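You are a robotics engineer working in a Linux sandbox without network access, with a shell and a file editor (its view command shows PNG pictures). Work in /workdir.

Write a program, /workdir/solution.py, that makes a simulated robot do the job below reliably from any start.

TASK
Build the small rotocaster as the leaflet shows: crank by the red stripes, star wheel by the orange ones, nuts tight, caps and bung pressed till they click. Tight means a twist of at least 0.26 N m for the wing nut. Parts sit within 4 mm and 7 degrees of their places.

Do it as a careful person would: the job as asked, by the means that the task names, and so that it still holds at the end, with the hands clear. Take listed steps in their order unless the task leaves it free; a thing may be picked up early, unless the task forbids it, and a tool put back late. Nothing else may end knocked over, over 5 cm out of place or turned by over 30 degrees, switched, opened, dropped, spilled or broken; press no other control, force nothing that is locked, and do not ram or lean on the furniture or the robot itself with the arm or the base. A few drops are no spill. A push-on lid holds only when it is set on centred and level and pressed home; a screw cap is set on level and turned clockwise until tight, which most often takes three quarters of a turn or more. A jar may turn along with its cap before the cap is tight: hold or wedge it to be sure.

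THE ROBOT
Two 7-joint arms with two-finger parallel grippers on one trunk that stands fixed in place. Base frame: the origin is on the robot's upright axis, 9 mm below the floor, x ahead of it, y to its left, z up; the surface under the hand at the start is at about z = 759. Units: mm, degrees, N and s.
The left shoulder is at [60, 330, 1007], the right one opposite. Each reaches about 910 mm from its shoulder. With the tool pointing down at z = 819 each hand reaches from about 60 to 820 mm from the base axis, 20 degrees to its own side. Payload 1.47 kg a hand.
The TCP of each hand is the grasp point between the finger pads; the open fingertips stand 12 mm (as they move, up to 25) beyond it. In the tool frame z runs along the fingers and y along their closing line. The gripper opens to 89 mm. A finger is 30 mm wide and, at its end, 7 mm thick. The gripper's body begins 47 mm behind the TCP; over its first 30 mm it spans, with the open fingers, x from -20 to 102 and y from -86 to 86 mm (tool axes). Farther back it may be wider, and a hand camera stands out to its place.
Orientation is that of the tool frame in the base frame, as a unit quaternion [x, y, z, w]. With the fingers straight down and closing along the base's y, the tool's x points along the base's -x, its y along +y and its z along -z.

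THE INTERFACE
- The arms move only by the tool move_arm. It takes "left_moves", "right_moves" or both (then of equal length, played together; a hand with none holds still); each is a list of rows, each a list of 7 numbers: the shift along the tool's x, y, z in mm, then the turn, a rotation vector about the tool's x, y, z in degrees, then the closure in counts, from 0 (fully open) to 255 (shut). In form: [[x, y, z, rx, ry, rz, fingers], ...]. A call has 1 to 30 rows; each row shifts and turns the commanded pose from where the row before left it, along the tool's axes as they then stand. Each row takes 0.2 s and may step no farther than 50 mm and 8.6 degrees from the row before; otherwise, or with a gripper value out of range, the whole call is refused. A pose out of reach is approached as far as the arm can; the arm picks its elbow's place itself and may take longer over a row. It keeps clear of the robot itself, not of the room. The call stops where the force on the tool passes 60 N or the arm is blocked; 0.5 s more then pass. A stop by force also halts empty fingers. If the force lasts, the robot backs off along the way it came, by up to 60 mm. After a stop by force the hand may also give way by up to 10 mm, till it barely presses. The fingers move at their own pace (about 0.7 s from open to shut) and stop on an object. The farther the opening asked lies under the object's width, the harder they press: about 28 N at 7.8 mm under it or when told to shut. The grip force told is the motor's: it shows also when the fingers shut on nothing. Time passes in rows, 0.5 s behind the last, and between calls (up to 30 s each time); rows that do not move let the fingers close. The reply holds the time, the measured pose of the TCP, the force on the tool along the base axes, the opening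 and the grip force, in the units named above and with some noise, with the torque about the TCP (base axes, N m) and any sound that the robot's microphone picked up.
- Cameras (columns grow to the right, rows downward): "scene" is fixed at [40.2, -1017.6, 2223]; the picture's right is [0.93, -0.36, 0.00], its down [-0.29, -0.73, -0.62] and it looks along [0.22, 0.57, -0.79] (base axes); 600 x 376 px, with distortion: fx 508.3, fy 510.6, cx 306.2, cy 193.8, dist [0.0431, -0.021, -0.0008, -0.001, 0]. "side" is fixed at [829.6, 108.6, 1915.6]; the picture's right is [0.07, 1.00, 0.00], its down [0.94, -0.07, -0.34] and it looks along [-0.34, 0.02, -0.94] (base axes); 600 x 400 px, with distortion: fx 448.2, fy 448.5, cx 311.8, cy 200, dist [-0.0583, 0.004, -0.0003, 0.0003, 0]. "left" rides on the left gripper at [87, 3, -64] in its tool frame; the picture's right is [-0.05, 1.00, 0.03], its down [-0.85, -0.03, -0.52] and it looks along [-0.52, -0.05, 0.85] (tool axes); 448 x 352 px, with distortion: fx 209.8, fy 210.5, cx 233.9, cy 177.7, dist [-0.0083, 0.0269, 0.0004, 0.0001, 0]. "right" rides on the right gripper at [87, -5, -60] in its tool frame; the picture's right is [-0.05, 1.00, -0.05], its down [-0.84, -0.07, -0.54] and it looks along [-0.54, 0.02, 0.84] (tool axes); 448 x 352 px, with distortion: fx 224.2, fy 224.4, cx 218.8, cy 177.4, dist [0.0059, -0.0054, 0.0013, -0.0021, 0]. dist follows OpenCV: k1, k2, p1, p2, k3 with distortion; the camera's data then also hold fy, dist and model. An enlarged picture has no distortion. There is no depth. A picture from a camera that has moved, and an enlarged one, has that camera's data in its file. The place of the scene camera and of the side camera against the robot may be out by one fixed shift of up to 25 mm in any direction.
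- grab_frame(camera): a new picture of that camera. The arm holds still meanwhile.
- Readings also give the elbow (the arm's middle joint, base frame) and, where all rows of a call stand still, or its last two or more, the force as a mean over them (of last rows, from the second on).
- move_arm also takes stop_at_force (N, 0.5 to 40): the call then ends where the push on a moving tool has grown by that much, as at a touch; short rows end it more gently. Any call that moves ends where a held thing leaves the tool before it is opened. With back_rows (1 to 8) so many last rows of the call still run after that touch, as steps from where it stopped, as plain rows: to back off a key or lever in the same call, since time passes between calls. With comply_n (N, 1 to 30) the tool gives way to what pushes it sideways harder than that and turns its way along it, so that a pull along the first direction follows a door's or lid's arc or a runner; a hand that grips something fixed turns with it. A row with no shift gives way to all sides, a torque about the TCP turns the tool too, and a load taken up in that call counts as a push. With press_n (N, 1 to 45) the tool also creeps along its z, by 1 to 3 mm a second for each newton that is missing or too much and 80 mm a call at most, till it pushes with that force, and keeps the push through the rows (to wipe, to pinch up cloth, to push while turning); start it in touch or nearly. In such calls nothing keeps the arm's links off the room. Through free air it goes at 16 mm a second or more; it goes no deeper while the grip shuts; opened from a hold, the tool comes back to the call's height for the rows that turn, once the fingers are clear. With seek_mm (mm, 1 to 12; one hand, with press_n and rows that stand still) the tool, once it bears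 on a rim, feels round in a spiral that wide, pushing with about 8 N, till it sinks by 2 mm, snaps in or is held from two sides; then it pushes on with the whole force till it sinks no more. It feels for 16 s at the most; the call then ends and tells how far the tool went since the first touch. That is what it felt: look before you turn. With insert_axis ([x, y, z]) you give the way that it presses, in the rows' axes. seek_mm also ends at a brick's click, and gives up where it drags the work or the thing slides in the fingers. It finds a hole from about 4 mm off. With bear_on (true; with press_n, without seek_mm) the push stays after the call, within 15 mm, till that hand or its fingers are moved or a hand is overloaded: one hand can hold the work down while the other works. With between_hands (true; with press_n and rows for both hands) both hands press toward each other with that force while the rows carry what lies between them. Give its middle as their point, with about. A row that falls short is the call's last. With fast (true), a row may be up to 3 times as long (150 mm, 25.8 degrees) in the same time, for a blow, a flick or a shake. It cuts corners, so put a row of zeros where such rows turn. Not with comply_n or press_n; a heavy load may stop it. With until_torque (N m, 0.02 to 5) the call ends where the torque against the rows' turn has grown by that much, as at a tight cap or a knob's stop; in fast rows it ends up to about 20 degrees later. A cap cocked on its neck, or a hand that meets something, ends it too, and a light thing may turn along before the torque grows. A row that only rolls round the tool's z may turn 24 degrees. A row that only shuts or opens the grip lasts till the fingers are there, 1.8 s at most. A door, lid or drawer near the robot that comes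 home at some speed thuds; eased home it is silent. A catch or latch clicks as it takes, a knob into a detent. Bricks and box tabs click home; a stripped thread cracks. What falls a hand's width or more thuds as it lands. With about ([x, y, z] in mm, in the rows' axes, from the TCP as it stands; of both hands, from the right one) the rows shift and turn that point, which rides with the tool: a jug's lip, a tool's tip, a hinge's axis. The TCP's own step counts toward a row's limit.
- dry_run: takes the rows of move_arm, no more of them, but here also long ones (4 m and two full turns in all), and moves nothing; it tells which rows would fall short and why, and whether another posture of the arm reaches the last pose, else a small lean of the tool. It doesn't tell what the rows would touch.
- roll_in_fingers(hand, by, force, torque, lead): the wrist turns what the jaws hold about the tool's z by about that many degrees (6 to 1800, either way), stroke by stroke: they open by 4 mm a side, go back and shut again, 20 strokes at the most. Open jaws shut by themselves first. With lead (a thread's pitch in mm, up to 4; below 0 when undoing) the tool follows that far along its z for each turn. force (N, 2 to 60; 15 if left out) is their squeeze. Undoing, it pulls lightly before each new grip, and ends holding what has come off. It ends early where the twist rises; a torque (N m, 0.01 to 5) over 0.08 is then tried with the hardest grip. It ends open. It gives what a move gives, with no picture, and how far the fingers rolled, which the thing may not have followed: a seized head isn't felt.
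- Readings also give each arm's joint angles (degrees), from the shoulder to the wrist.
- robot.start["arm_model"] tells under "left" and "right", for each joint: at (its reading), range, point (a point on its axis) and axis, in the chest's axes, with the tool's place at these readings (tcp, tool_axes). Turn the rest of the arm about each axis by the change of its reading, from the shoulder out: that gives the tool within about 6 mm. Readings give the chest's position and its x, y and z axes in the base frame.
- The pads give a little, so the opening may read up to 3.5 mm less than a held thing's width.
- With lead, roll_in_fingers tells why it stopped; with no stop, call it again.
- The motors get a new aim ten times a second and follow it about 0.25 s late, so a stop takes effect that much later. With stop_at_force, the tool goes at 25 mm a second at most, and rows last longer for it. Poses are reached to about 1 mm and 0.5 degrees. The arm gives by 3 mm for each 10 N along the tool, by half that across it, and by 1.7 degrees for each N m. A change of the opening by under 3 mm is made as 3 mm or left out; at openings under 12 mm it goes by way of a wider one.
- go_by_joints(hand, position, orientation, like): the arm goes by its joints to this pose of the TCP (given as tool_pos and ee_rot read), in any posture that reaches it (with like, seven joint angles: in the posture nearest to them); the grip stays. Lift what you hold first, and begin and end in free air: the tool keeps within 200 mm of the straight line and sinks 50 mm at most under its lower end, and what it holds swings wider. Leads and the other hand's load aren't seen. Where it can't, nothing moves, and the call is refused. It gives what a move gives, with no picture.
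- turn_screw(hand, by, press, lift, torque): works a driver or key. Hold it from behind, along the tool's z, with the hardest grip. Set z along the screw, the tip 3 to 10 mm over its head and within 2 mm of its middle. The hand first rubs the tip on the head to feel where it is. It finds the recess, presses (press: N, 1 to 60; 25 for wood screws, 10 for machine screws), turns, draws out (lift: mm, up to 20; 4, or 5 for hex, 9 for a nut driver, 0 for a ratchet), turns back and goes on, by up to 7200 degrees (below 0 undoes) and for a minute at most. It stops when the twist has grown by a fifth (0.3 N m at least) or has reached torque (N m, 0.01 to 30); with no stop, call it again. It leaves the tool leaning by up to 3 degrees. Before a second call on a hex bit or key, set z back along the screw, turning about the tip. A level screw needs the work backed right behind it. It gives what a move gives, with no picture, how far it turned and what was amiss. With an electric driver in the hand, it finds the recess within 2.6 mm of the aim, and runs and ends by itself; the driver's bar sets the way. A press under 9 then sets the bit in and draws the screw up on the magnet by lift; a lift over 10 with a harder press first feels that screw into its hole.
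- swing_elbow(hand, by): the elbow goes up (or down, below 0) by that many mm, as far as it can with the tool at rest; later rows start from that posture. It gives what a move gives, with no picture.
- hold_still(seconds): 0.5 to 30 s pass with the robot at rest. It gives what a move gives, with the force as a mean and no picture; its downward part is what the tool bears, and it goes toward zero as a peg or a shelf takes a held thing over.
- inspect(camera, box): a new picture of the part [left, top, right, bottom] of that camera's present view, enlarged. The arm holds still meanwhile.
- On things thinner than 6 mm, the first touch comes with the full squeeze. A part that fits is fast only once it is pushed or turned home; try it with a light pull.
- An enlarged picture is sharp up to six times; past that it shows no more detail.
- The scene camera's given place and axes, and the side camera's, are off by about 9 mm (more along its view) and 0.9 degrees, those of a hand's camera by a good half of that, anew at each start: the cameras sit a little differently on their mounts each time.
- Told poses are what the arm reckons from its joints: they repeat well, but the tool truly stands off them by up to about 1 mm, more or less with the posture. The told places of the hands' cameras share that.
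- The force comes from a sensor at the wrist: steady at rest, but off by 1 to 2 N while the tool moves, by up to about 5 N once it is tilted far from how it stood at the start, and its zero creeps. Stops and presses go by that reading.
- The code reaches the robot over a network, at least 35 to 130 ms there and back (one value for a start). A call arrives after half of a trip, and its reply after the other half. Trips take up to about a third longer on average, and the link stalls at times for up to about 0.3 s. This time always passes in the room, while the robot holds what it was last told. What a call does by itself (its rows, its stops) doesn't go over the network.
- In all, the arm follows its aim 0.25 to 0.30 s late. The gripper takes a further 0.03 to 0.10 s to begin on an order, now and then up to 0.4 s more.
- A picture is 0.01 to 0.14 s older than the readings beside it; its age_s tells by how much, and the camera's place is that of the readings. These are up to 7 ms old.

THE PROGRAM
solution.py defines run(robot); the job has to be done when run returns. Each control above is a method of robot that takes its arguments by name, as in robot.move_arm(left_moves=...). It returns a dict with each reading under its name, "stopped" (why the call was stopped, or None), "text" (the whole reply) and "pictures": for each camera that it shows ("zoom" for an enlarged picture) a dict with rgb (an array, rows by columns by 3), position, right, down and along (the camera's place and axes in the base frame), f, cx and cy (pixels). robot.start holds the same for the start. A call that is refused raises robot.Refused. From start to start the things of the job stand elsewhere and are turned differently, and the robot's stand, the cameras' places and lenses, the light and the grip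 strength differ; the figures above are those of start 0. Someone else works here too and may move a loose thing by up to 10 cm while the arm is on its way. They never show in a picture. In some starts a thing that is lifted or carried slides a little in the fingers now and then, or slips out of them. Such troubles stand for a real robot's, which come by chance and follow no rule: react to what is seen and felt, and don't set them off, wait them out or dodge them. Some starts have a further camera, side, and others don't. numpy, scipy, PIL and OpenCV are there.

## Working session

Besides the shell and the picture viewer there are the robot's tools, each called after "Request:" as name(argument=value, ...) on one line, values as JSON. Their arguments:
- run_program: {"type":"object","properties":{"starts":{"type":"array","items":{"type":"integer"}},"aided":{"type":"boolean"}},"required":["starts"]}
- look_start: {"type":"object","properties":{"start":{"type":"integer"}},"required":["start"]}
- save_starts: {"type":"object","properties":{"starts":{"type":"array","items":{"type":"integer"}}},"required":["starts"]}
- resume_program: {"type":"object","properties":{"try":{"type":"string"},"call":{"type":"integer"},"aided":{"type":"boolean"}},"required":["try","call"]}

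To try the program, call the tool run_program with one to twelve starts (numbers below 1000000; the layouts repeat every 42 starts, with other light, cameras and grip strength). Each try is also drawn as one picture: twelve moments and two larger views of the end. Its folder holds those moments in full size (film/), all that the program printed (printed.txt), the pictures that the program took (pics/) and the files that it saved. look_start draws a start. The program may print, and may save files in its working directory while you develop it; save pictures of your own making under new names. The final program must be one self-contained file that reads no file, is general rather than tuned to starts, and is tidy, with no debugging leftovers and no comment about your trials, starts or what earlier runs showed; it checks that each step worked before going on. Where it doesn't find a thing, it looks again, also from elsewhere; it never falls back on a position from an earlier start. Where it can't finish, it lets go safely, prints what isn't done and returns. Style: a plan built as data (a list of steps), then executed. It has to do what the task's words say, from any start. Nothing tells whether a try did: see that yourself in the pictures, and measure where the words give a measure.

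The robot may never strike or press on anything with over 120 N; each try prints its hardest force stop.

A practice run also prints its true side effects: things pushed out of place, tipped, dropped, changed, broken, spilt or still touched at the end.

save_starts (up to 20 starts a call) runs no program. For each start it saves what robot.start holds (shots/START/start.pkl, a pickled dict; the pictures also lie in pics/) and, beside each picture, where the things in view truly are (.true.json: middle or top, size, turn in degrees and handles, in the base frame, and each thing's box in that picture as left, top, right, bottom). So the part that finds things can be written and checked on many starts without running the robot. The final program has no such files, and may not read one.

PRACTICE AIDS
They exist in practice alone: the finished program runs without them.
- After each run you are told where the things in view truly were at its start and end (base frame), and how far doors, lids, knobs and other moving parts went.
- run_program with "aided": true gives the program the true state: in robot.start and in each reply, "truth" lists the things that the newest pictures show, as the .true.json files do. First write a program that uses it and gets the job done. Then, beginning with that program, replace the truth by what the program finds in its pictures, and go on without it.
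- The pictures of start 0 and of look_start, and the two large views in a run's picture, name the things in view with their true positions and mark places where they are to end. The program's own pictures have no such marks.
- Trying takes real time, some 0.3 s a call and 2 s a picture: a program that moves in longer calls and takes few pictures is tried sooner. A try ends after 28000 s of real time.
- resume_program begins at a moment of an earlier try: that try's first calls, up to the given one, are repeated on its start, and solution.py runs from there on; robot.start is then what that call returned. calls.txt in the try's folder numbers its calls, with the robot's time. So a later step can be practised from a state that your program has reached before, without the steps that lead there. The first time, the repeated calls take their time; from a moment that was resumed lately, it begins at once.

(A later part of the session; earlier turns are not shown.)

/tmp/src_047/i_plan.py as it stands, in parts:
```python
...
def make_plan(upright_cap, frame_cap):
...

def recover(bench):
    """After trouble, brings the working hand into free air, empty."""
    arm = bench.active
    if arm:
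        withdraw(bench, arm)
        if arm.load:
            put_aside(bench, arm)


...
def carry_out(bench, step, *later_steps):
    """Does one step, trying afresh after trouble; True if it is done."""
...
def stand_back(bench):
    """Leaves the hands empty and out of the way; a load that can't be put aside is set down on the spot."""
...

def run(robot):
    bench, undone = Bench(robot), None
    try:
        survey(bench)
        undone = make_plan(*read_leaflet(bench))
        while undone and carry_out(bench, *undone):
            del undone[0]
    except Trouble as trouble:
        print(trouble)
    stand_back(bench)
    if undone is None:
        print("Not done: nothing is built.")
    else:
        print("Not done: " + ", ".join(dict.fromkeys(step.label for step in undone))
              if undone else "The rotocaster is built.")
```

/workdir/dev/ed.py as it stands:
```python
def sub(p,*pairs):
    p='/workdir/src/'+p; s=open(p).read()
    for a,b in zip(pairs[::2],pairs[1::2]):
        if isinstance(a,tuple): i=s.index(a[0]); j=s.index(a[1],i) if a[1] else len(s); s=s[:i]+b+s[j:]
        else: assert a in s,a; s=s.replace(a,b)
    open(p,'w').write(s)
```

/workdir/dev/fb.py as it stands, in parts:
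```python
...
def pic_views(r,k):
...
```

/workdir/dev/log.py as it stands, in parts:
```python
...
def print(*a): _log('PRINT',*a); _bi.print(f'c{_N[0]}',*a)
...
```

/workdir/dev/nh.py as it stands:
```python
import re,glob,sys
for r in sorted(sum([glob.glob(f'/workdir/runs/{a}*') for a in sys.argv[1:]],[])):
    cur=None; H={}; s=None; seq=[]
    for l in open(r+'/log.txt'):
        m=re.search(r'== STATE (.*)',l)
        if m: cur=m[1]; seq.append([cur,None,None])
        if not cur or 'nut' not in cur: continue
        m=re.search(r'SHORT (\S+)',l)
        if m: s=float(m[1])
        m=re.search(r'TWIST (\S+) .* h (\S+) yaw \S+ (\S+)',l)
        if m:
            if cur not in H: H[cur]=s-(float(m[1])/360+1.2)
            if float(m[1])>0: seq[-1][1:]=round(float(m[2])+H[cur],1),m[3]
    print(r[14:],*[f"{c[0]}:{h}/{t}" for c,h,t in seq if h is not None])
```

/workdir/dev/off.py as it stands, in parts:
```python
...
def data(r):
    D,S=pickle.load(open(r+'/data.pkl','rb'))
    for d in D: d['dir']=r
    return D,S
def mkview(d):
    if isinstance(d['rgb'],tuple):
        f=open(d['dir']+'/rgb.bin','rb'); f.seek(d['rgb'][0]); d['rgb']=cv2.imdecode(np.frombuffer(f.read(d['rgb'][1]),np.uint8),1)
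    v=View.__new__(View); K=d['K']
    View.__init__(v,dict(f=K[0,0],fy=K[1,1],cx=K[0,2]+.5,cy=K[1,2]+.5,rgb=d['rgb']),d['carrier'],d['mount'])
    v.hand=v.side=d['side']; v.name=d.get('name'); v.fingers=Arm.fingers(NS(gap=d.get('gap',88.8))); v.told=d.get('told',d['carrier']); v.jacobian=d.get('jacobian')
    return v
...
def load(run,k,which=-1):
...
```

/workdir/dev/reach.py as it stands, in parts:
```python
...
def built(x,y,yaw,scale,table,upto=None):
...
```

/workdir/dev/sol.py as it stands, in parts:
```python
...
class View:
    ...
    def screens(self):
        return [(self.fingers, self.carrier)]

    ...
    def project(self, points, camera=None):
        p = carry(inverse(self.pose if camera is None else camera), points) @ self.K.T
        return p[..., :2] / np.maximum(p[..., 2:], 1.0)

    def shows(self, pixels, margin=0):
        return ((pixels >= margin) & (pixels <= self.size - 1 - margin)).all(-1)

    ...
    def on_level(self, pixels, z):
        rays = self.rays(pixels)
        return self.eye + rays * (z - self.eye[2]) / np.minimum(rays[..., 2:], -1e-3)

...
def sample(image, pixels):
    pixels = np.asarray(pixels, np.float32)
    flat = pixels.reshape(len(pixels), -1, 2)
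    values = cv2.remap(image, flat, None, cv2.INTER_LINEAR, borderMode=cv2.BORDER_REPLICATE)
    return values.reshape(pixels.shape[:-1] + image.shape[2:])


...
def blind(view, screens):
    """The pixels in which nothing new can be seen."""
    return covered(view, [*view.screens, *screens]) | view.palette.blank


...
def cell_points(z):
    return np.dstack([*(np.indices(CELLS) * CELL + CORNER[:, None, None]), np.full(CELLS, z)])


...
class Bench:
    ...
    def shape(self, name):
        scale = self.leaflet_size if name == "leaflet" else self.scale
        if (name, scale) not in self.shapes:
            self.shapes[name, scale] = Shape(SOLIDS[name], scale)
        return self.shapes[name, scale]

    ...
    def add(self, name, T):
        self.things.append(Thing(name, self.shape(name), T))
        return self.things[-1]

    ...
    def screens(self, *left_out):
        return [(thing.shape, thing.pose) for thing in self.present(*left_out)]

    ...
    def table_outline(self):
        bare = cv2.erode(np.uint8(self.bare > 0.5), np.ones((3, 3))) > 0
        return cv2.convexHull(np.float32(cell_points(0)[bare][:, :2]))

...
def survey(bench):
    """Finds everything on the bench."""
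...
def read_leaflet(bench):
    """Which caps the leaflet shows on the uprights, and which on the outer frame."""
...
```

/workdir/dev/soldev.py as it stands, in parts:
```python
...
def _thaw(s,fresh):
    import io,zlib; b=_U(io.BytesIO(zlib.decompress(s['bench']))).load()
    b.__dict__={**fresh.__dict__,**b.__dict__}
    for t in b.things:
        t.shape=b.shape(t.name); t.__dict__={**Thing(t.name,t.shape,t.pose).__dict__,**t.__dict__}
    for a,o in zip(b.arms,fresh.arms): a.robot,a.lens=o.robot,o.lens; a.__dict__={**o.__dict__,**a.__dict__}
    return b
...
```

```bash
cd /workdir/dev && python3 - <<'E'
from ed import sub
sub('i_plan.py',("def run(robot):",None),'''def run(robot):
    bench = Bench(robot)
    undone = draw_up_plan(bench)
    while undone and carry_out(bench, *undone):
        del undone[0]
    stand_back(bench)
    if undone is None:
        print("Not done: nothing is built.")
    elif undone:
        print("Not done: " + ", ".join(dict.fromkeys(step.label for step in undone)))
    else:
        print("The rotocaster is built.")
''',
"def recover(bench):",'''def draw_up_plan(bench):
    """Surveys the bench and reads the leaflet, afresh after trouble; returns the steps, or None."""
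    for _ in range(3):
        try:
            survey(bench)
            return make_plan(*read_leaflet(bench))
        except Trouble as trouble:
            print(f"survey: {trouble}")
    return None


def recover(bench):''')
E
cd .. && grep -n -A22 "^def withdraw" src/h_handling.py; python3 dev/build.py dev/log.py "_LIMIT=12000" && python3 -c "import solution"
```

```text
85:def withdraw(bench, arm):
86-    arm.move(shifted(arm.aim, Z * 20), stride=8)
87-    arm.move(arm.within_reach(shifted(arm.aim, Z * 20)), bench.over(arm, arm.aim, 35))
88-
89-
90-def take(bench, thing, transfer):
91-    """Grips a thing; False if it turns out to lie so that the transfer must be planned anew."""
92-    arm, grasp = transfer.arm, transfer.start @ inverse(transfer.hold)
93-    bench.venture = [grasp]
94-    arm.set_gap(transfer.width + 30)
95-    bench.travel(arm, bench.over(arm, grasp, 50))
96-    T, score = sight(bench, arm, thing, on_table(4), 7)
97-    if score < (SEEN if thing.examined else CLEARLY_SEEN):
98-        if score > 0.8 * SEEN and not thing.examined and examine(bench, thing) > CREDIBLE:
99-            return False
100-        thing.astray = True
101-        raise Trouble(f"the {thing.name} isn't where it was")
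102-    moved = np.abs(carry(T, thing.shape.vertices) - thing.corners).max()
103-    grasp, thing.pose = T @ inverse(thing.pose) @ grasp, T
104-    if moved > 6 or bench.obstacles(thing).clearance(grasp, min(transfer.width + 6, FULL_GAP)) < 0.3:
105-        return False
106-    arm.set_gap(opening(bench, grasp, transfer.width))
107-    fingertips = carry(grasp, box_corners(hand_boxes(transfer.width)[:2]))[:, 2].min()
```

Request:
run_program(starts=[34,74,75,76,77,78,79,80,81,82,83,118])

```text
start 34: the simulator could not run this start; take another

start 74: the program ran to its end; ended at 1925 s after 1111 calls; force stops 0; side effects: none; picture: runs/049_start74/film.png
truly, at the start (base frame, mm): caster base board middle [362.0, -43.0, 778.0], turned 89.0 degrees; upright middle [686.0, -342.0, 835.0], turned 168.0 degrees; frame rest middle [428.0, 527.0, 816.0], turned -14.0 degrees; upright middle [673.0, -400.0, 835.0], turned 168.0 degrees; frame rest middle [292.0, 518.0, 816.0], turned 142.0 degrees; striker peg middle [555.0, -629.0, 780.0], turned -55.0 degrees; outer frame middle [624.0, 337.0, 771.0], turned 114.0 degrees; inner frame middle [361.0, 252.0, 791.0], turned 83.0 degrees; star wheel middle [660.0, -460.0, 796.0], turned 78.0 degrees; crank middle [556.0, -155.0, 766.0], turned -38.0 degrees; lower mould half middle [510.0, -572.0, 770.0], turned 96.0 degrees; upper mould half middle [255.0, -554.0, 768.0], turned 85.0 degrees; clamp batten middle [371.0, -371.0, 762.0], turned -40.0 degrees; black bearing cap middle [582.0, -264.0, 764.0], turned -92.0 degrees; black bearing cap middle [252.0, -426.0, 764.0], turned 99.0 degrees; blue bearing cap middle [513.0, -460.0, 764.0], turned -152.0 degrees
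truly, at the end (base frame, mm): caster base board middle [362.0, -43.0, 778.0], turned 89.0 degrees; upright middle [365.0, 86.0, 836.0], turned 179.0 degrees; frame rest middle [430.0, -45.0, 825.0], turned -91.0 degrees; upright middle [359.0, -173.0, 836.0], turned 179.0 degrees; frame rest middle [294.0, -43.0, 825.0], turned 89.0 degrees; striker peg middle [363.0, -22.0, 787.0], turned 35.0 degrees; outer frame middle [362.0, -32.0, 898.0], turned 89.0 degrees; inner frame middle [372.0, -42.0, 918.0], turned 89.0 degrees; star wheel middle [460.0, -44.0, 901.0], turned 89.0 degrees; crank middle [392.0, 127.0, 900.0], turned 89.0 degrees; lower mould half middle [361.0, -42.0, 903.0], turned 89.0 degrees; upper mould half middle [362.0, -42.0, 923.0], turned 88.0 degrees; clamp batten middle [362.0, -43.0, 938.0], turned -92.0 degrees; black bearing cap middle [365.0, 86.0, 909.0], turned -2.0 degrees; black bearing cap middle [359.0, -173.0, 909.0], turned 180.0 degrees; blue bearing cap middle [284.0, -41.0, 909.0], turned 88.0 degrees
c1111 The rotocaster is built.
c1111 real 3297 cpu 194 pics 177

start 75: the simulator could not run this start; take another

start 76: the program ran to its end; ended at 2050 s after 1172 calls; force stops 1, the hardest at 60 N; side effects: none; picture: runs/049_start76/film.png
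truly, at the start (base frame, mm): caster base board middle [584.0, 3.0, 767.0], turned -172.0 degrees; upright middle [663.0, -252.0, 821.0], turned -173.0 degrees; frame rest middle [353.0, 444.0, 802.0], turned 72.0 degrees; upright middle [670.0, -308.0, 821.0], turned -173.0 degrees; frame rest middle [529.0, 515.0, 802.0], turned -168.0 degrees; striker peg middle [738.0, -481.0, 769.0], turned 164.0 degrees; outer frame middle [744.0, 306.0, 760.0], turned -2.0 degrees; inner frame middle [434.0, 210.0, 779.0], turned 53.0 degrees; star wheel middle [677.0, -365.0, 784.0], turned 97.0 degrees; crank middle [285.0, -563.0, 755.0], turned 96.0 degrees; lower mould half middle [400.0, -538.0, 760.0], turned -137.0 degrees; upper mould half middle [647.0, -648.0, 757.0], turned -120.0 degrees; clamp batten middle [475.0, -447.0, 752.0], turned -80.0 degrees; blue bearing cap middle [312.0, -372.0, 754.0], turned 63.0 degrees; blue bearing cap middle [623.0, -490.0, 754.0], turned -108.0 degrees; black bearing cap middle [595.0, -191.0, 754.0], turned 58.0 degrees
truly, at the end (base frame, mm): caster base board middle [584.0, 3.0, 767.0], turned -172.0 degrees; upright middle [464.0, -13.0, 822.0], turned -82.0 degrees; frame rest middle [593.0, -59.0, 811.0], turned -172.0 degrees; upright middle [705.0, 20.0, 822.0], turned -82.0 degrees; frame rest middle [576.0, 67.0, 811.0], turned -172.0 degrees; striker peg middle [564.0, 1.0, 775.0], turned 76.0 degrees; outer frame middle [576.0, 3.0, 879.0], turned -172.0 degrees; inner frame middle [584.0, 13.0, 898.0], turned -172.0 degrees; star wheel middle [573.0, 96.0, 883.0], turned -171.0 degrees; crank middle [424.0, 6.0, 881.0], turned -172.0 degrees; lower mould half middle [586.0, 3.0, 884.0], turned -172.0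 degrees; upper mould half middle [586.0, 3.0, 903.0], turned 8.0 degrees; clamp batten middle [586.0, 4.0, 918.0], turned -173.0 degrees; blue bearing cap middle [464.0, -13.0, 890.0], turned 97.0 degrees; blue bearing cap middle [705.0, 20.0, 890.0], turned 98.0 degrees; black bearing cap middle [575.0, 76.0, 890.0], turned 8.0 degrees
c1172 The rotocaster is built.
c1172 real 3533 cpu 212 pics 173

start 77: the program ran to its end; ended at 2194 s after 1155 calls; force stops 0; side effects: none; picture: runs/049_start77/film.png
truly, at the start (base frame, mm): caster base board middle [509.0, 24.0, 777.0], turned -4.0 degrees; upright middle [823.0, -273.0, 837.0], turned 175.0 degrees; frame rest middle [434.0, 466.0, 816.0], turned 38.0 degrees; upright middle [818.0, -335.0, 837.0], turned 177.0 degrees; frame rest middle [578.0, 228.0, 816.0], turned -59.0 degrees; striker peg middle [660.0, -518.0, 779.0], turned -95.0 degrees; outer frame middle [793.0, 393.0, 769.0], turned -3.0 degrees; inner frame middle [397.0, 297.0, 790.0], turned 44.0 degrees; star wheel middle [656.0, -402.0, 777.0], turned 95.0 degrees; crank middle [722.0, -219.0, 764.0], turned -52.0 degrees; lower mould half middle [451.0, -478.0, 768.0], turned -145.0 degrees; upper mould half middle [515.0, -334.0, 766.0], turned -45.0 degrees; clamp batten middle [449.0, -217.0, 760.0], turned -78.0 degrees; black bearing cap middle [602.0, -515.0, 762.0], turned 55.0 degrees; black bearing cap middle [394.0, -367.0, 762.0], turned 168.0 degrees; blue bearing cap middle [520.0, -429.0, 762.0], turned 67.0 degrees
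truly, at the end (base frame, mm): caster base board middle [509.0, 24.0, 777.0], turned -4.0 degrees; upright middle [373.0, 33.0, 838.0], turned -94.0 degrees; frame rest middle [503.0, -47.0, 826.0], turned 176.0 degrees; upright middle [644.0, 14.0, 838.0], turned -94.0 degrees; frame rest middle [514.0, 95.0, 826.0], turned 176.0 degrees; striker peg middle [532.0, 22.0, 786.0], turned -126.0 degrees; outer frame middle [520.0, 23.0, 902.0], turned -4.0 degrees; inner frame middle [508.0, 14.0, 924.0], turned -4.0 degrees; star wheel middle [502.0, -78.0, 906.0], turned 176.0 degrees; crank middle [684.0, -16.0, 904.0], turned -4.0 degrees; lower mould half middle [509.0, 24.0, 908.0], turned 176.0 degrees; upper mould half middle [510.0, 25.0, 928.0], turned 176.0 degrees; clamp batten middle [508.0, 25.0, 945.0], turned 176.0 degrees; black bearing cap middle [373.0, 33.0, 914.0], turned 85.0 degrees; black bearing cap middle [644.0, 14.0, 914.0], turned 85.0 degrees; blue bearing cap middle [503.0, -58.0, 914.0], turned 176.0 degrees
c1155 The rotocaster is built.
c1155 real 3623 cpu 257 pics 176

start 78: the simulator could not run this start; take another

start 79: the simulator could not run this start; take another

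start 80: the program ran to its end; ended at 2072 s after 1179 calls; force stops 0; side effects: none; picture: runs/049_start80/film.png
truly, at the start (base frame, mm): caster base board middle [538.0, -96.0, 768.0], turned 14.0 degrees; upright middle [688.0, -257.0, 825.0], turned 173.0 degrees; frame rest middle [458.0, 493.0, 806.0], turned 73.0 degrees; upright middle [680.0, -316.0, 825.0], turned 175.0 degrees; frame rest middle [295.0, 486.0, 806.0], turned 98.0 degrees; striker peg middle [490.0, -446.0, 770.0], turned 61.0 degrees; outer frame middle [801.0, 333.0, 761.0], turned 27.0 degrees; inner frame middle [399.0, 245.0, 781.0], turned -75.0 degrees; star wheel middle [756.0, -461.0, 768.0], turned -45.0 degrees; crank middle [295.0, -169.0, 756.0], turned 142.0 degrees; lower mould half middle [463.0, -568.0, 760.0], turned 133.0 degrees; upper mould half middle [626.0, -523.0, 758.0], turned -12.0 degrees; clamp batten middle [362.0, -464.0, 752.0], turned 16.0 degrees; black bearing cap middle [708.0, -543.0, 754.0], turned -136.0 degrees; black bearing cap middle [529.0, -308.0, 754.0], turned 114.0 degrees; blue bearing cap middle [444.0, -494.0, 757.0], turned -109.0 degrees
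truly, at the end (base frame, mm): caster base board middle [538.0, -96.0, 768.0], turned 14.0 degrees; upright middle [412.0, -128.0, 826.0], turned -76.0 degrees; frame rest middle [555.0, -162.0, 815.0], turned 14.0 degrees; upright middle [664.0, -64.0, 826.0], turned -76.0 degrees; frame rest middle [522.0, -29.0, 815.0], turned 14.0 degrees; outer frame middle [549.0, -93.0, 888.0], turned 14.0 degrees; inner frame middle [542.0, -105.0, 908.0], turned 14.0 degrees; star wheel middle [563.0, -191.0, 892.0], turned -166.0 degrees; crank middle [710.0, -80.0, 890.0], turned 14.0 degrees; lower mould half middle [540.0, -95.0, 893.0], turned -166.0 degrees; upper mould half middle [540.0, -95.0, 913.0], turned 14.0 degrees; clamp batten middle [540.0, -95.0, 929.0], turned 14.0 degrees; black bearing cap middle [664.0, -64.0, 899.0], turned 105.0 degrees; black bearing cap middle [411.0, -128.0, 899.0], turned 106.0 degrees; blue bearing cap middle [558.0, -171.0, 899.0], turned -166.0 degrees; blue bearing cap middle [520.0, -20.0, 899.0], turned 14.0 degrees
c746 batten: the batten has slipped out of the fingers
c1179 The rotocaster is built.
c1179 real 3541 cpu 281 pics 184

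start 81: the program ran to its end; ended at 2443 s after 1316 calls; force stops 1, the hardest at 60 N; side effects: none; picture: runs/049_start81/film.png
truly, at the start (base frame, mm): caster base board middle [427.0, 40.0, 776.0], turned 74.0 degrees; upright middle [677.0, -236.0, 835.0], turned -167.0 degrees; frame rest middle [315.0, 509.0, 815.0], turned -8.0 degrees; upright middle [691.0, -296.0, 835.0], turned -167.0 degrees; frame rest middle [451.0, 580.0, 815.0], turned -157.0 degrees; striker peg middle [520.0, -554.0, 778.0], turned 131.0 degrees; outer frame middle [636.0, 488.0, 769.0], turned -99.0 degrees; inner frame middle [368.0, 382.0, 790.0], turned -88.0 degrees; star wheel middle [705.0, -357.0, 795.0], turned 103.0 degrees; crank middle [660.0, -564.0, 763.0], turned 125.0 degrees; lower mould half middle [509.0, -256.0, 768.0], turned -105.0 degrees; upper mould half middle [319.0, -526.0, 765.0], turned 176.0 degrees; clamp batten middle [410.0, -385.0, 759.0], turned -157.0 degrees; black bearing cap middle [599.0, -283.0, 761.0], turned -50.0 degrees; black bearing cap middle [286.0, -288.0, 761.0], turned -41.0 degrees; blue bearing cap middle [345.0, -218.0, 761.0], turned 33.0 degrees
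truly, at the end (base frame, mm): caster base board middle [427.0, 40.0, 776.0], turned 74.0 degrees; upright middle [390.0, -89.0, 836.0], turned 164.0 degrees; frame rest middle [361.0, 60.0, 825.0], turned -106.0 degrees; upright middle [465.0, 169.0, 836.0], turned -16.0 degrees; frame rest middle [495.0, 21.0, 825.0], turned 73.0 degrees; striker peg middle [433.0, 62.0, 786.0], turned 61.0 degrees; outer frame middle [431.0, 51.0, 900.0], turned 74.0 degrees; inner frame middle [438.0, 38.0, 921.0], turned 73.0 degrees; star wheel middle [527.0, 12.0, 904.0], turned -107.0 degrees; crank middle [504.0, 201.0, 902.0], turned 74.0 degrees; lower mould half middle [428.0, 40.0, 906.0], turned 73.0 degrees; upper mould half middle [429.0, 40.0, 926.0], turned -107.0 degrees; clamp batten middle [429.0, 42.0, 942.0], turned -106.0 degrees; black bearing cap middle [390.0, -89.0, 912.0], turned 164.0 degrees; black bearing cap middle [465.0, 169.0, 912.0], turned -16.0 degrees; blue bearing cap middle [505.0, 18.0, 912.0], turned -107.0 degrees
c71 peg: the peg has slipped out of the fingers
c204 red-side upright: the upright has slipped out of the fingers
c619 crank: the crank has slipped out of the fingers
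c1305 The rotocaster is built.
c1305 real 3710 cpu 281 pics 213

start 82: the simulator could not run this start; take another

start 83: the program ran to its end; ended at 2055 s after 1140 calls; force stops 0; side effects: none; picture: runs/049_start83/film.png
truly, at the start (base frame, mm): caster base board middle [469.0, 39.0, 767.0], turned -82.0 degrees; upright middle [628.0, -258.0, 826.0], turned -178.0 degrees; frame rest middle [305.0, 534.0, 806.0], turned 128.0 degrees; upright middle [630.0, -319.0, 826.0], turned 3.0 degrees; frame rest middle [558.0, 469.0, 806.0], turned 157.0 degrees; striker peg middle [830.0, -421.0, 770.0], turned -2.0 degrees; outer frame middle [788.0, 400.0, 760.0], turned 79.0 degrees; inner frame middle [335.0, 389.0, 781.0], turned 84.0 degrees; star wheel middle [632.0, -381.0, 786.0], turned 92.0 degrees; crank middle [351.0, -483.0, 755.0], turned -80.0 degrees; lower mould half middle [586.0, -543.0, 759.0], turned 53.0 degrees; upper mould half middle [671.0, -58.0, 757.0], turned -101.0 degrees; clamp batten middle [435.0, -247.0, 751.0], turned -167.0 degrees; black bearing cap middle [501.0, -314.0, 753.0], turned -65.0 degrees; black bearing cap middle [527.0, -171.0, 753.0], turned -9.0 degrees; blue bearing cap middle [235.0, -218.0, 756.0], turned 91.0 degrees
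truly, at the end (base frame, mm): caster base board middle [469.0, 39.0, 767.0], turned -82.0 degrees; upright middle [487.0, -92.0, 827.0], turned -172.0 degrees; frame rest middle [401.0, 30.0, 815.0], turned -82.0 degrees; upright middle [452.0, 170.0, 827.0], turned 8.0 degrees; frame rest middle [538.0, 49.0, 815.0], turned -82.0 degrees; striker peg middle [472.0, 17.0, 777.0], turned -82.0 degrees; outer frame middle [471.0, 30.0, 890.0], turned -82.0 degrees; inner frame middle [460.0, 40.0, 911.0], turned -82.0 degrees; star wheel middle [370.0, 27.0, 893.0], turned 98.0 degrees; crank middle [466.0, -134.0, 892.0], turned -82.0 degrees; lower mould half middle [471.0, 41.0, 895.0], turned -82.0 degrees; upper mould half middle [471.0, 41.0, 915.0], turned 98.0 degrees; clamp batten middle [471.0, 41.0, 931.0], turned 98.0 degrees; black bearing cap middle [487.0, -92.0, 901.0], turned -172.0 degrees; black bearing cap middle [452.0, 170.0, 901.0], turned 8.0 degrees; blue bearing cap middle [391.0, 30.0, 901.0], turned 98.0 degrees
c719 batten: the batten has slipped out of the fingers
c1139 The rotocaster is built.
c1139 real 3287 cpu 216 pics 179

start 118: the simulator could not run this start; take another
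```

```bash
cd /workdir; ls -d runs/048* runs/049* 2>&1; for d in runs/048* runs/049*; do echo $d $(ls $d | tr '\n' ' '); done; free -g | head -2; python3 dev/nh.py 049; grep -h BEARINGS runs/049*/log.txt | cut -c1-160; tail -25 runs/049_start81/log.txt | cut -c1-220
```

```text
ls: cannot access 'runs/048*': No such file or directory
runs/049_start118
runs/049_start34
runs/049_start74
runs/049_start75
runs/049_start76
runs/049_start77
runs/049_start78
runs/049_start79
runs/049_start80
runs/049_start81
runs/049_start82
runs/049_start83
runs/048*
runs/049_start118 log.txt pics printed.txt rgb.bin solution.py start.pkl texts.txt
runs/049_start34 log.txt pics printed.txt rgb.bin solution.py start.pkl texts.txt
runs/049_start74 calls.txt data.pkl film film.png log.txt pics printed.txt rgb.bin solution.py start.pkl states.pkl texts.txt
runs/049_start75 log.txt pics printed.txt rgb.bin solution.py start.pkl texts.txt
runs/049_start76 calls.txt data.pkl film film.png log.txt pics printed.txt rgb.bin solution.py start.pkl states.pkl texts.txt
runs/049_start77 calls.txt data.pkl film film.png log.txt pics printed.txt rgb.bin solution.py start.pkl states.pkl texts.txt
runs/049_start78 log.txt pics printed.txt rgb.bin solution.py start.pkl texts.txt
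runs/049_start79 log.txt pics printed.txt rgb.bin solution.py start.pkl texts.txt
runs/049_start80 calls.txt data.pkl film film.png log.txt pics printed.txt rgb.bin solution.py start.pkl states.pkl texts.txt
runs/049_start81 calls.txt data.pkl film film.png log.txt pics printed.txt rgb.bin solution.py start.pkl states.pkl texts.txt
runs/049_start82 log.txt pics printed.txt rgb.bin solution.py start.pkl texts.txt
runs/049_start83 calls.txt data.pkl film film.png log.txt pics printed.txt rgb.bin solution.py start.pkl states.pkl texts.txt
               total        used        free      shared  buff/cache   available
Mem:               3           0           3           0           0           3
049_start118
049_start34
049_start74 f:1.2/0.03 s:-0.3/0.14 f:-0.3/0.43 s:0.5/0.39 f:0.2/0.46
049_start75
049_start76 f:1.0/0.02 s:-0.5/0.12 f:-0.2/0.4 s:0.0/0.41 f:-0.4/0.42
049_start77 f:1.0/0.03 s:0.8/0.13 f:-0.8/0.42 s:0.3/0.4 f:-0.4/0.55
049_start78
049_start79
049_start80 f:1.4/0.03 s:0.2/0.12 f:-0.4/0.44 s:-0.1/0.42 f:0.0/0.6
049_start81 f:1.2/0.03 s:0.1/0.13 f:-0.5/0.45 s:-0.1/0.44 f:0.3/0.56
049_start82
049_start83 f:1.7/0.02 s:0.3/0.14 f:0.3/0.77 s:-0.2/0.41 f:0.3/0.7
[135s c59 p24]   BEARINGS True 0.93 [584.43   3.57 747.14] [ 6.7  0.8 -5.2  0.2  0.7  0. ] [ 2.2  0.  -3.9 -0.3 -0.3  0.4] [-0.02 -0.02 -0.01 -0.01  0.01 -0.02 
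[186s c59 p24]   BEARINGS True 0.93 [584.47   3.42 746.94] [-4.5 -8.   5.6 -0.2  0.4  0. ] [ 3.3 -1.   3.1 -0.2 -0.1 -0.1] [-0.01  0.   -0.    0.   -0.02  0.   
[185s c57 p24]   BEARINGS True 0.99 [361.68 -43.89 756.24] [ 1.8 -7.2  3.  -0.   0.1  0.1] [-7.5 -0.9  5.5 -0.  -0.  -0.3] [-0.03 -0.02 -0.01 -0.03 -0.02 -0.01 
[185s c56 p23]   BEARINGS True 0.99 [ 417.37 -127.28  759.21] [-5.9  1.   0.3 -0.  -0.  -0.5] [ 2.4 -4.5 -4.2 -0.3  0.3 -0.4] [-0.02  0.   -0.05  0.02  0.01  0.
[163s c59 p24]   BEARINGS True 0.93 [584.57   3.74 747.25] [ 8.2 -0.8 -6.1 -0.3  0.1 -0.5] [ 0.6 -4.3 -6.   0.1 -0.3 -0.3] [ 0.01  0.04 -0.06 -0.   -0.05 -0.04 
[201s c58 p24]   BEARINGS True 1.04 [508.71  23.56 754.4 ] [-5.   4.1  7.4  0.1  0.  -0.1] [-1.8 -3.2  2.2  0.3 -0.5 -0. ] [-0.    0.02  0.01  0.   -0.   -0.01 
[184s c58 p24]   BEARINGS True 1.05 [562.92  75.64 742.71] [-1.4 -2.  -2.9 -0.1 -0.6  0.3] [ 8.  -2.6 -8.1 -0.1  0.2  0.4] [-0.01 -0.    0.02  0.01 -0.03  0.01 
[195s c58 p24]   BEARINGS True 1.06 [478.73  36.85 752.64] [-5.4 -2.9  9.1 -0.1  0.6  0.1] [-5.3 -1.7  7.1  0.5  0.7 -0.5] [ 0.04 -0.01  0.03  0.01  0.03  0.03 
[200s c59 p24]   BEARINGS True 1.0 [537.84 -95.7  746.4 ] [-3.7 -2.9 -0.4 -0.6  0.2 -0. ] [-0.6 -2.   3.8  0.3 -0.3  0. ] [-0.03 -0.03 -0.   -0.05  0.04  0.   -
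[204s c58 p24]   BEARINGS True 1.03 [427.29  40.03 753.96] [3.3 6.8 0.  0.1 0.1 0.2] [ 4.5 -0.6 -7.3 -0.   0.   0.1] [-0.02 -0.    0.   -0.02 -0.    0.01  0.  ]
[190s c58 p24]   BEARINGS True 1.01 [557.13  76.13 751.15] [ 0.1 -0.3  0.4  0.5  0.1  0.2] [-0.5  1.7  0.2  0.7 -0.3  0. ] [ 0.02 -0.01  0.01  0.01  0.07  0.06 
[172s c59 p24]   BEARINGS True 1.02 [469.02  39.06 745.21] [-4.9 -2.3 -0.4  0.1 -0.  -0.4] [ 5.5 -3.2  2.1  0.5  0.1  0.7] [-0.01 -0.02 -0.03  0.01 -0.08  0.05 
[3656s c1278 p206]    move r {'press_n': 20.6} ->   [430.4  43.3 993.3] F [ 0.3  0.2 21.1] M [-0.21  0.48 -0.08] g 0.0
[3662s c1279 p206]    move r {'press_n': 28.6} ->   [430.2  44.3 993.1] F [-0.3  1.2 28.7] M [-0.25  0.45 -0.08] g 0.0
[3668s c1280 p206]    move r {'press_n': 36.6} ->   [430.3  46.  990.2] F [ 0.7  1.5 35.9] M [-0.3   0.54 -0.05] g 0.0
[3672s c1281 p206]    move r {'press_n': 45.0} -> stopped in row 4 (right hand): the force on the tool passed its limit at 60 N (the readings are from after the {'heard': 'snap'} [430.6  45.2 989.3] F [1.4 0.2 5.1] M [-0
[3677s c1282 p206]    move r {'press_n': 1.6} ->   [430.7  45.6 989.3] F [2.1 1.  1.6] M [-0.2   0.4  -0.05] g 0.0
[3684s c1287 p207]    host upper mould [0.2 0.  0. ] [-0.  0.  0.] sup 0.9
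[3684s c1287 p207]   CHECK 1 False [-0.7  0.1  1.4 -2.3 -6.2 -0.1]
[3684s c1287 p207] == STATE crank
[3686s c1288 p207]    go_b r {} ->   [ 319.5 -660.8 1132.1] F [2.7 0.7 0.5] M [-0.12  0.42 -0.06] g 60.1
[3690s c1291 p207]    go_b l {} ->   [ 483.4  195.4 1034.3] F [-0.4  0.8  0. ] M [-0.11 -0.08 -0.06] g 0.0
[3692s c1293 p208]    go_b l {} ->   [401.7 229.6 983.7] F [-0.6  0.6  0.1] M [-0.05 -0.07 -0.04] g 0.0
[3695s c1295 p209]    go_b l {} ->   [ 487.2  212.1 1034.3] F [ 0.7  0.  -0.6] M [-0.03  0.09 -0.03] g 0.0
[3696s c1296 p210]    host outer frame [-2.9 -1.1  0.1] [-0.  -0.  -0.2] sup 0.91
[3696s c1296 p210]   CHECK 3 True [ 0.7 -0.1 -0.5  4.6  0.  -0.2]
[3696s c1296 p210] == STATE star wheel
[3699s c1297 p210]    go_b l {} ->   [ 512.8   23.7 1020.5] F [-0.5  0.4  0.1] M [-0.05 -0.09 -0.05] g 0.0
[3702s c1299 p211]    go_b l {} ->   [ 444.    69.7 1032.3] F [0.  0.8 0.2] M [-0.08  0.   -0.06] g 0.0
[3704s c1301 p212]    go_b l {} ->   [ 511.    21.6 1020. ] F [ 0.8  0.2 -0.1] M [-0.01  0.09 -0.03] g 0.0
[3705s c1302 p213]    host inner frame [ 0.9 -2.1 -0.9] [-0.1 -0.  -0.3] sup 0.86
[3705s c1302 p213]   CHECK 3 True [ 0.2 -2.5 -0.2 -0.1 -0.2 -0.5]
[3708s c1304 p213]   (state)
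[3710s c1305 p213]    go_b l {} ->   [ 280.5  679.5 1120.3] F [ 0.4  0.2 -0.2] M [-0.02  0.05  0.  ] g 0.0
[3710s c1305 p213] PRINT The rotocaster is built.
[3710s c1305 p213] == STATE end
[3710s c1305 p213] PRINT real 3710 cpu 281 pics 213ls: cannot access 'runs/048*': No such file or directory
```

```bash
cd /workdir && for k in 34 75 78 79 82 118; do echo "== $k: $(cat runs/049_start$k/printed.txt | tr '\n' '|' | cut -c1-300)"; ls -l --time-style=full-iso runs/049_start$k/log.txt runs/049_start$k/texts.txt | awk '{print $7}' | tr '\n' ' '; echo; grep "STATE" runs/049_start$k/log.txt | tail -1; tail -2 runs/049_start$k/log.txt | cut -c1-200; done; dmesg 2>/dev/null | grep -i -E "oom|killed" | tail; ps aux --sort=-rss | head -5 | cut -c1-200; free -m
```

```text
== 34: 
17:09:16.544021673 17:09:16.924021689 
[789s c230 p105]    go_b l {} ->   [ 605.2  176.9 1094.8] F [ 0.  -0.4  0.5] M [ 0.06  0.   -0.04] g 0.0
[797s c232 p106]    go_b l {} ->   [ 470.4  166.3 1094.3] F [-0.3  0.9  1.3] M [-0.04  0.02 -0.02] g 0.0
== 75: 
17:10:15.124024144 17:10:19.660024335 
[722s c360 p75] == STATE plain-side upright's cap
[819s c383 p77]  take black cap right 26.0 [60, 30] w 38.07 [355.  76. 766.]
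[839s c385 p77]    go_b r {} ->   [ 339.7   75.3 1033.5] F [-0.2 -0.2 -0.5] M [ 0.   -0.08  0.01] g 68.0
== 78: 
17:09:16.208021659 17:09:15.580021632 
[845s c413 p84] == STATE orange-side frame cap
[844s c413 p84]   CHECK 1 True [-2.7 -0.1  0.7  0.2  0.2  0. ]
[845s c413 p84] == STATE orange-side frame cap
== 79: 
17:07:38.752017548 17:07:38.132017522 
[717s c330 p70] == STATE red-side upright's cap
[717s c330 p70]   CHECK 1 True [-0.5  0.5 -0.2 -0.1 -0.   0. ]
[717s c330 p70] == STATE red-side upright's cap
== 82: 
17:08:07.140018745 17:08:06.504018719 
[742s c340 p70] == STATE red-side upright's cap
[742s c340 p70]   CHECK 1 True [ 0.  -1.1 -0.2  0.1 -0.   0. ]
[742s c340 p70] == STATE red-side upright's cap
== 118: 
17:09:01.096021021 17:09:00.836021010 
[846s c447 p84] == STATE orange-side frame cap
[846s c447 p84]   CHECK 1 True [ 0.1  2.   1.8 -0.7  0.1 -0.2]
[846s c447 p84] == STATE orange-side frame cap
USER       PID %CPU %MEM    VSZ   RSS TTY      STAT START   TIME COMMAND
root         1  0.6  0.3  69360 15904 ?        S<Ll Jan04  11:44 /process_api --firecracker-init --addr 0.0.0.0:2024 --max-ws-buffer-size 32768 --block-local-connections --log-vsock-port 5002 --contro
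agent    19775  0.0  0.1   7112  4240 ?        R    17:59   0:00 ps aux --sort=-rss
agent      450  0.0  0.0   6196  3664 ?        Ss   Jan04   0:01 bash /dev/fd/3
               total        used        free      shared  buff/cache   available
Mem:            3984         417        3161          13         678        3567
Swap:              0           0           0
```

```bash
cd /workdir/dev && cat > tt.py <<'E'
from fb import *
def raw(rgb):
    logs = np.log(cv2.GaussianBlur(rgb, (0, 0), 0.7) + 8)
    return np.dstack([logs[..., 0] - logs[..., 1], logs[..., 2] - logs[..., 1], logs.mean(-1)])
def geo(v):
    P=cell_points(750)[80:160,100:300].reshape(-1,3); px=v.project(P); px=px[v.shows(px)]
    t=sample(raw(v.rgb),px); t=t[t[:,2]>3.9]; b=t[:,1]-t[:,0]; m=np.median(t[b>np.percentile(b,60)],0)
    for _ in range(3): m=np.median(t[(np.abs(t-m)<[.06,.06,.5]).all(1)],0)
    return m
if __name__=='__main__':
    b,V=pic_views('/workdir/runs/047_start34',34)
    for v in V: p=v.palette; print(v.arm.side,geo(v),len(v.arm.table_tints),np.array(v.arm.table_tints[-1]),p.over_table.mean().round(2))
    R=[];seen=set()
    for r in sorted(glob.glob('/workdir/runs/0[34]*/data.pkl')):
        r=r[:-9]; k=r.split('start')[1]
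        if k in seen: continue
        try: D,S=data(r)
        except Exception: continue
        if len(D)<20 or D[7]['name']!='wide': continue
        seen.add(k)
        for i in (2,7): m=geo(mkview(D[i])); R.append((m[1]-m[0],*m,int(k),i))
    R=np.array(sorted(R)); print(len(R)); print(R[:14]); print(R[-5:]); print(np.percentile(R[:,:4],[0,5,50,95,100],axis=0))
E
python3 tt.py
```

```text
left [-0.16  0.02  4.58] 2 [-0.17  0.02  4.6 ] 0.39
left [-0.17  0.02  4.59] 3 [-0.18  0.02  4.57] 0.51
left [-0.16  0.02  4.64] 4 [-0.17  0.02  4.66] 0.71
left [-0.17  0.02  4.62] 5 [-0.17  0.02  4.61] 0.88
left [-0.16  0.02  4.61] 6 [-0.17  0.02  4.61] 0.78
right [-0.09 -0.03  4.85] 1 [-0.12  0.15  4.5 ] 0.0
right [-0.09 -0.03  4.56] 1 [-0.12  0.15  4.5 ] 0.0
right [-0.09 -0.03  4.69] 1 [-0.12  0.15  4.5 ] 0.0
right [-0.09 -0.03  4.65] 1 [-0.12  0.15  4.5 ] 0.0
right [-0.09 -0.03  4.58] 1 [-0.12  0.15  4.5 ] 0.0
214
[[  0.1   -0.07   0.03   4.63  95.     2.  ]
 [  0.11  -0.08   0.03   4.54 156.     2.  ]
 [  0.11  -0.07   0.04   4.8  141.     2.  ]
 [  0.12  -0.06   0.06   4.63  73.     2.  ]
 [  0.12  -0.09   0.04   4.81 141.     7.  ]
 [  0.13  -0.     0.12   4.77  24.     2.  ]
 [  0.13  -0.06   0.07   4.7   80.     7.  ]
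 [  0.14  -0.1    0.04   4.78  64.     2.  ]
 [  0.14  -0.14  -0.     4.8   26.     7.  ]
 [  0.14  -0.07   0.07   4.64  58.     2.  ]
 [  0.14  -0.01   0.13   4.74 182.     2.  ]
 [  0.15  -0.02   0.13   4.63  42.     2.  ]
 [  0.15  -0.04   0.11   4.73  52.     7.  ]
 [  0.15  -0.07   0.09   4.61  28.     7.  ]]
[[  0.47  -0.36   0.11   4.87  62.     7.  ]
 [  0.5   -0.27   0.23   4.52 129.     7.  ]
 [  0.5   -0.27   0.24   4.68 174.     7.  ]
 [  0.52  -0.36   0.16   4.56 129.     2.  ]
 [  0.54  -0.18   0.35   4.84 143.     2.  ]]
[[ 0.1  -0.36 -0.01  4.28]
 [ 0.15 -0.24  0.03  4.45]
 [ 0.27 -0.13  0.13  4.68]
 [ 0.42 -0.04  0.25  4.94]
 [ 0.54 -0.    0.35  5.06]]
```

```bash
cd /workdir/dev && cat > tt2.py <<'E'
from tt import *
R=[];seen=set()
for r in sorted(glob.glob('/workdir/runs/0[34]*/states.pkl'))[::-1]:
    r=r[:-11]; k=r.split('start')[1]
    if k in seen: continue
    try:
        S=pickle.load(open(r+'/states.pkl','rb')); f=Bench(NS(start=pickle.load(open(r+'/start.pkl','rb')))); b=sd._thaw(S[-1],f)
    except Exception as e: continue
    seen.add(k)
    for a in b.arms:
        tt=np.array(a.table_tints[1:])
        if len(tt)<8: continue
        bl=tt[:,1]-tt[:,0]; t=raw(a.lens.rgb); t=t[t[...,2]>3.9]; bb=t[:,1]-t[:,0]; m=np.median(bl[:5]); p=np.percentile(bb,90); g=geo(a.lens)
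        R.append((m,bl.min()-m,bl.max()-m,np.median(bl)-m,p-m,np.percentile(bb,95)-m,g[1]-g[0]-m,(np.abs(bb-m)<.08).mean()))
R=np.array(R); print(len(R),'m min max med p90 p95 geo share'); print(np.percentile(R,[0,1,5,50,95,99,100],axis=0))
E
python3 tt2.py
```

```text
151 m min max med p90 p95 geo share
[[ 0.11 -0.38  0.   -0.15 -0.01  0.01 -0.04  0.36]
 [ 0.12 -0.37  0.   -0.12  0.01  0.02 -0.02  0.37]
 [ 0.14 -0.3   0.   -0.08  0.01  0.02 -0.01  0.42]
 [ 0.28 -0.07  0.03 -0.    0.02  0.03 -0.    0.53]
 [ 0.44 -0.01  0.14  0.09  0.03  0.05  0.01  0.66]
 [ 0.5  -0.    0.25  0.11  0.06  0.07  0.03  0.7 ]
 [ 0.51 -0.    0.38  0.13  0.08  0.09  0.06  0.75]]
```

```bash
cd /workdir/dev && cat > tt3.py <<'E'
from tt import *
for run,k in ((45,156),(44,141),(44,143),(46,174),(49,80),(46,182),(49,77),(49,81)):
    b,V=load(run,k,0); o={0:[],1:[]}; outline=b.table_outline()[:,0]
    for i in range(0,len(V)):
        v=V[i]; v.outlines={}
        sc=[(b.shape(n),T) for n,T in v.d['things']] if i>24 else b.screens()
        m=np.zeros(v.size[::-1],np.uint8); px=np.argwhere(m==0)[::37,::-1]; P=v.on_level(px,b.table)
        ok=(P[:,0]>250)&(P[:,0]<800)&(np.abs(P[:,1])<550)&~(cv2.dilate(np.uint8(blind(v,sc)),np.ones((15,15)))>0)[px[:,1],px[:,0]]
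        if ok.mean()>.2:
            t=np.median(sample(raw(v.rgb),px[ok]),0); o[v.side=='right'].append((*t,t[1]-t[0]))
    for s in o:
        a=np.array(o[s]); print(k,s,len(a),a[2],'dev',np.percentile(a[:,3]-a[2,3],[0,5,50,95,100]),'red',np.percentile(a[:,0]-a[2,0],[0,100]),'bright',np.percentile(a[:,2],[0,5,100]))
E
python3 tt3.py
```

```text
156 0 32 [-0.16 -0.    4.36  0.15] dev [-0.05 -0.04  0.    0.02  0.03] red [-0.01  0.08] bright [4.05 4.1  4.59]
156 1 37 [-0.14  0.01  4.04  0.15] dev [-0.01 -0.    0.04  0.05  0.07] red [-0.04  0.01] bright [3.84 3.98 4.52]
141 0 14 [-0.09  0.02  4.47  0.11] dev [-0.05 -0.05 -0.01  0.01  0.01] red [-0.01  0.03] bright [4.34 4.42 4.86]
141 1 44 [-0.09  0.04  4.66  0.13] dev [-0.13 -0.1  -0.06 -0.01  0.  ] red [0.   0.07] bright [4.25 4.34 4.84]
143 0 24 [-0.18  0.36  4.92  0.54] dev [-0.11 -0.08 -0.05 -0.    0.02] red [-0.    0.09] bright [4.53 4.54 4.92]
143 1 57 [-0.07  0.32  4.73  0.39] dev [-0.06 -0.05 -0.01  0.01  0.07] red [-0.09  0.02] bright [4.3  4.48 4.89]
174 0 29 [-0.26  0.25  4.6   0.51] dev [-0.06 -0.05 -0.01  0.01  0.02] red [-0.    0.03] bright [4.29 4.31 4.7 ]
174 1 36 [-0.26  0.24  4.44  0.51] dev [-0.05 -0.05 -0.01  0.01  0.01] red [-0.01  0.02] bright [4.15 4.3  4.78]
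80 0 18 [-0.19  0.19  4.89  0.37] dev [-0.03 -0.03 -0.01  0.02  0.02] red [-0.05  0.02] bright [4.63 4.66 4.9 ]
80 1 45 [-0.05  0.11  4.44  0.16] dev [-0.04 -0.04 -0.01  0.    0.01] red [-0.03  0.03] bright [4.23 4.26 4.85]
182 0 23 [-0.01  0.14  4.68  0.14] dev [-0.04 -0.04 -0.01  0.    0.01] red [-0.01  0.01] bright [4.5  4.51 4.81]
182 1 50 [-0.    0.11  4.56  0.11] dev [-0.03 -0.02  0.01  0.05  0.06] red [-0.06  0.01] bright [4.17 4.22 4.71]
77 0 12 [-0.08  0.22  4.43  0.3 ] dev [-0.06 -0.04 -0.01  0.    0.01] red [-0.08  0.02] bright [4.36 4.4  4.71]
77 1 37 [-0.17  0.15  4.5   0.32] dev [-0.08 -0.07 -0.04 -0.    0.  ] red [0.   0.11] bright [4.08 4.13 4.65]
81 0 32 [-0.02  0.34  4.78  0.36] dev [-0.02 -0.02 -0.    0.02  0.02] red [-0.01  0.02] bright [4.5  4.62 4.88]
81 1 45 [-0.03  0.36  4.65  0.39] dev [-0.55 -0.05 -0.02  0.01  0.03] red [-0.01  0.14] bright [4.39 4.53 5.  ]
```

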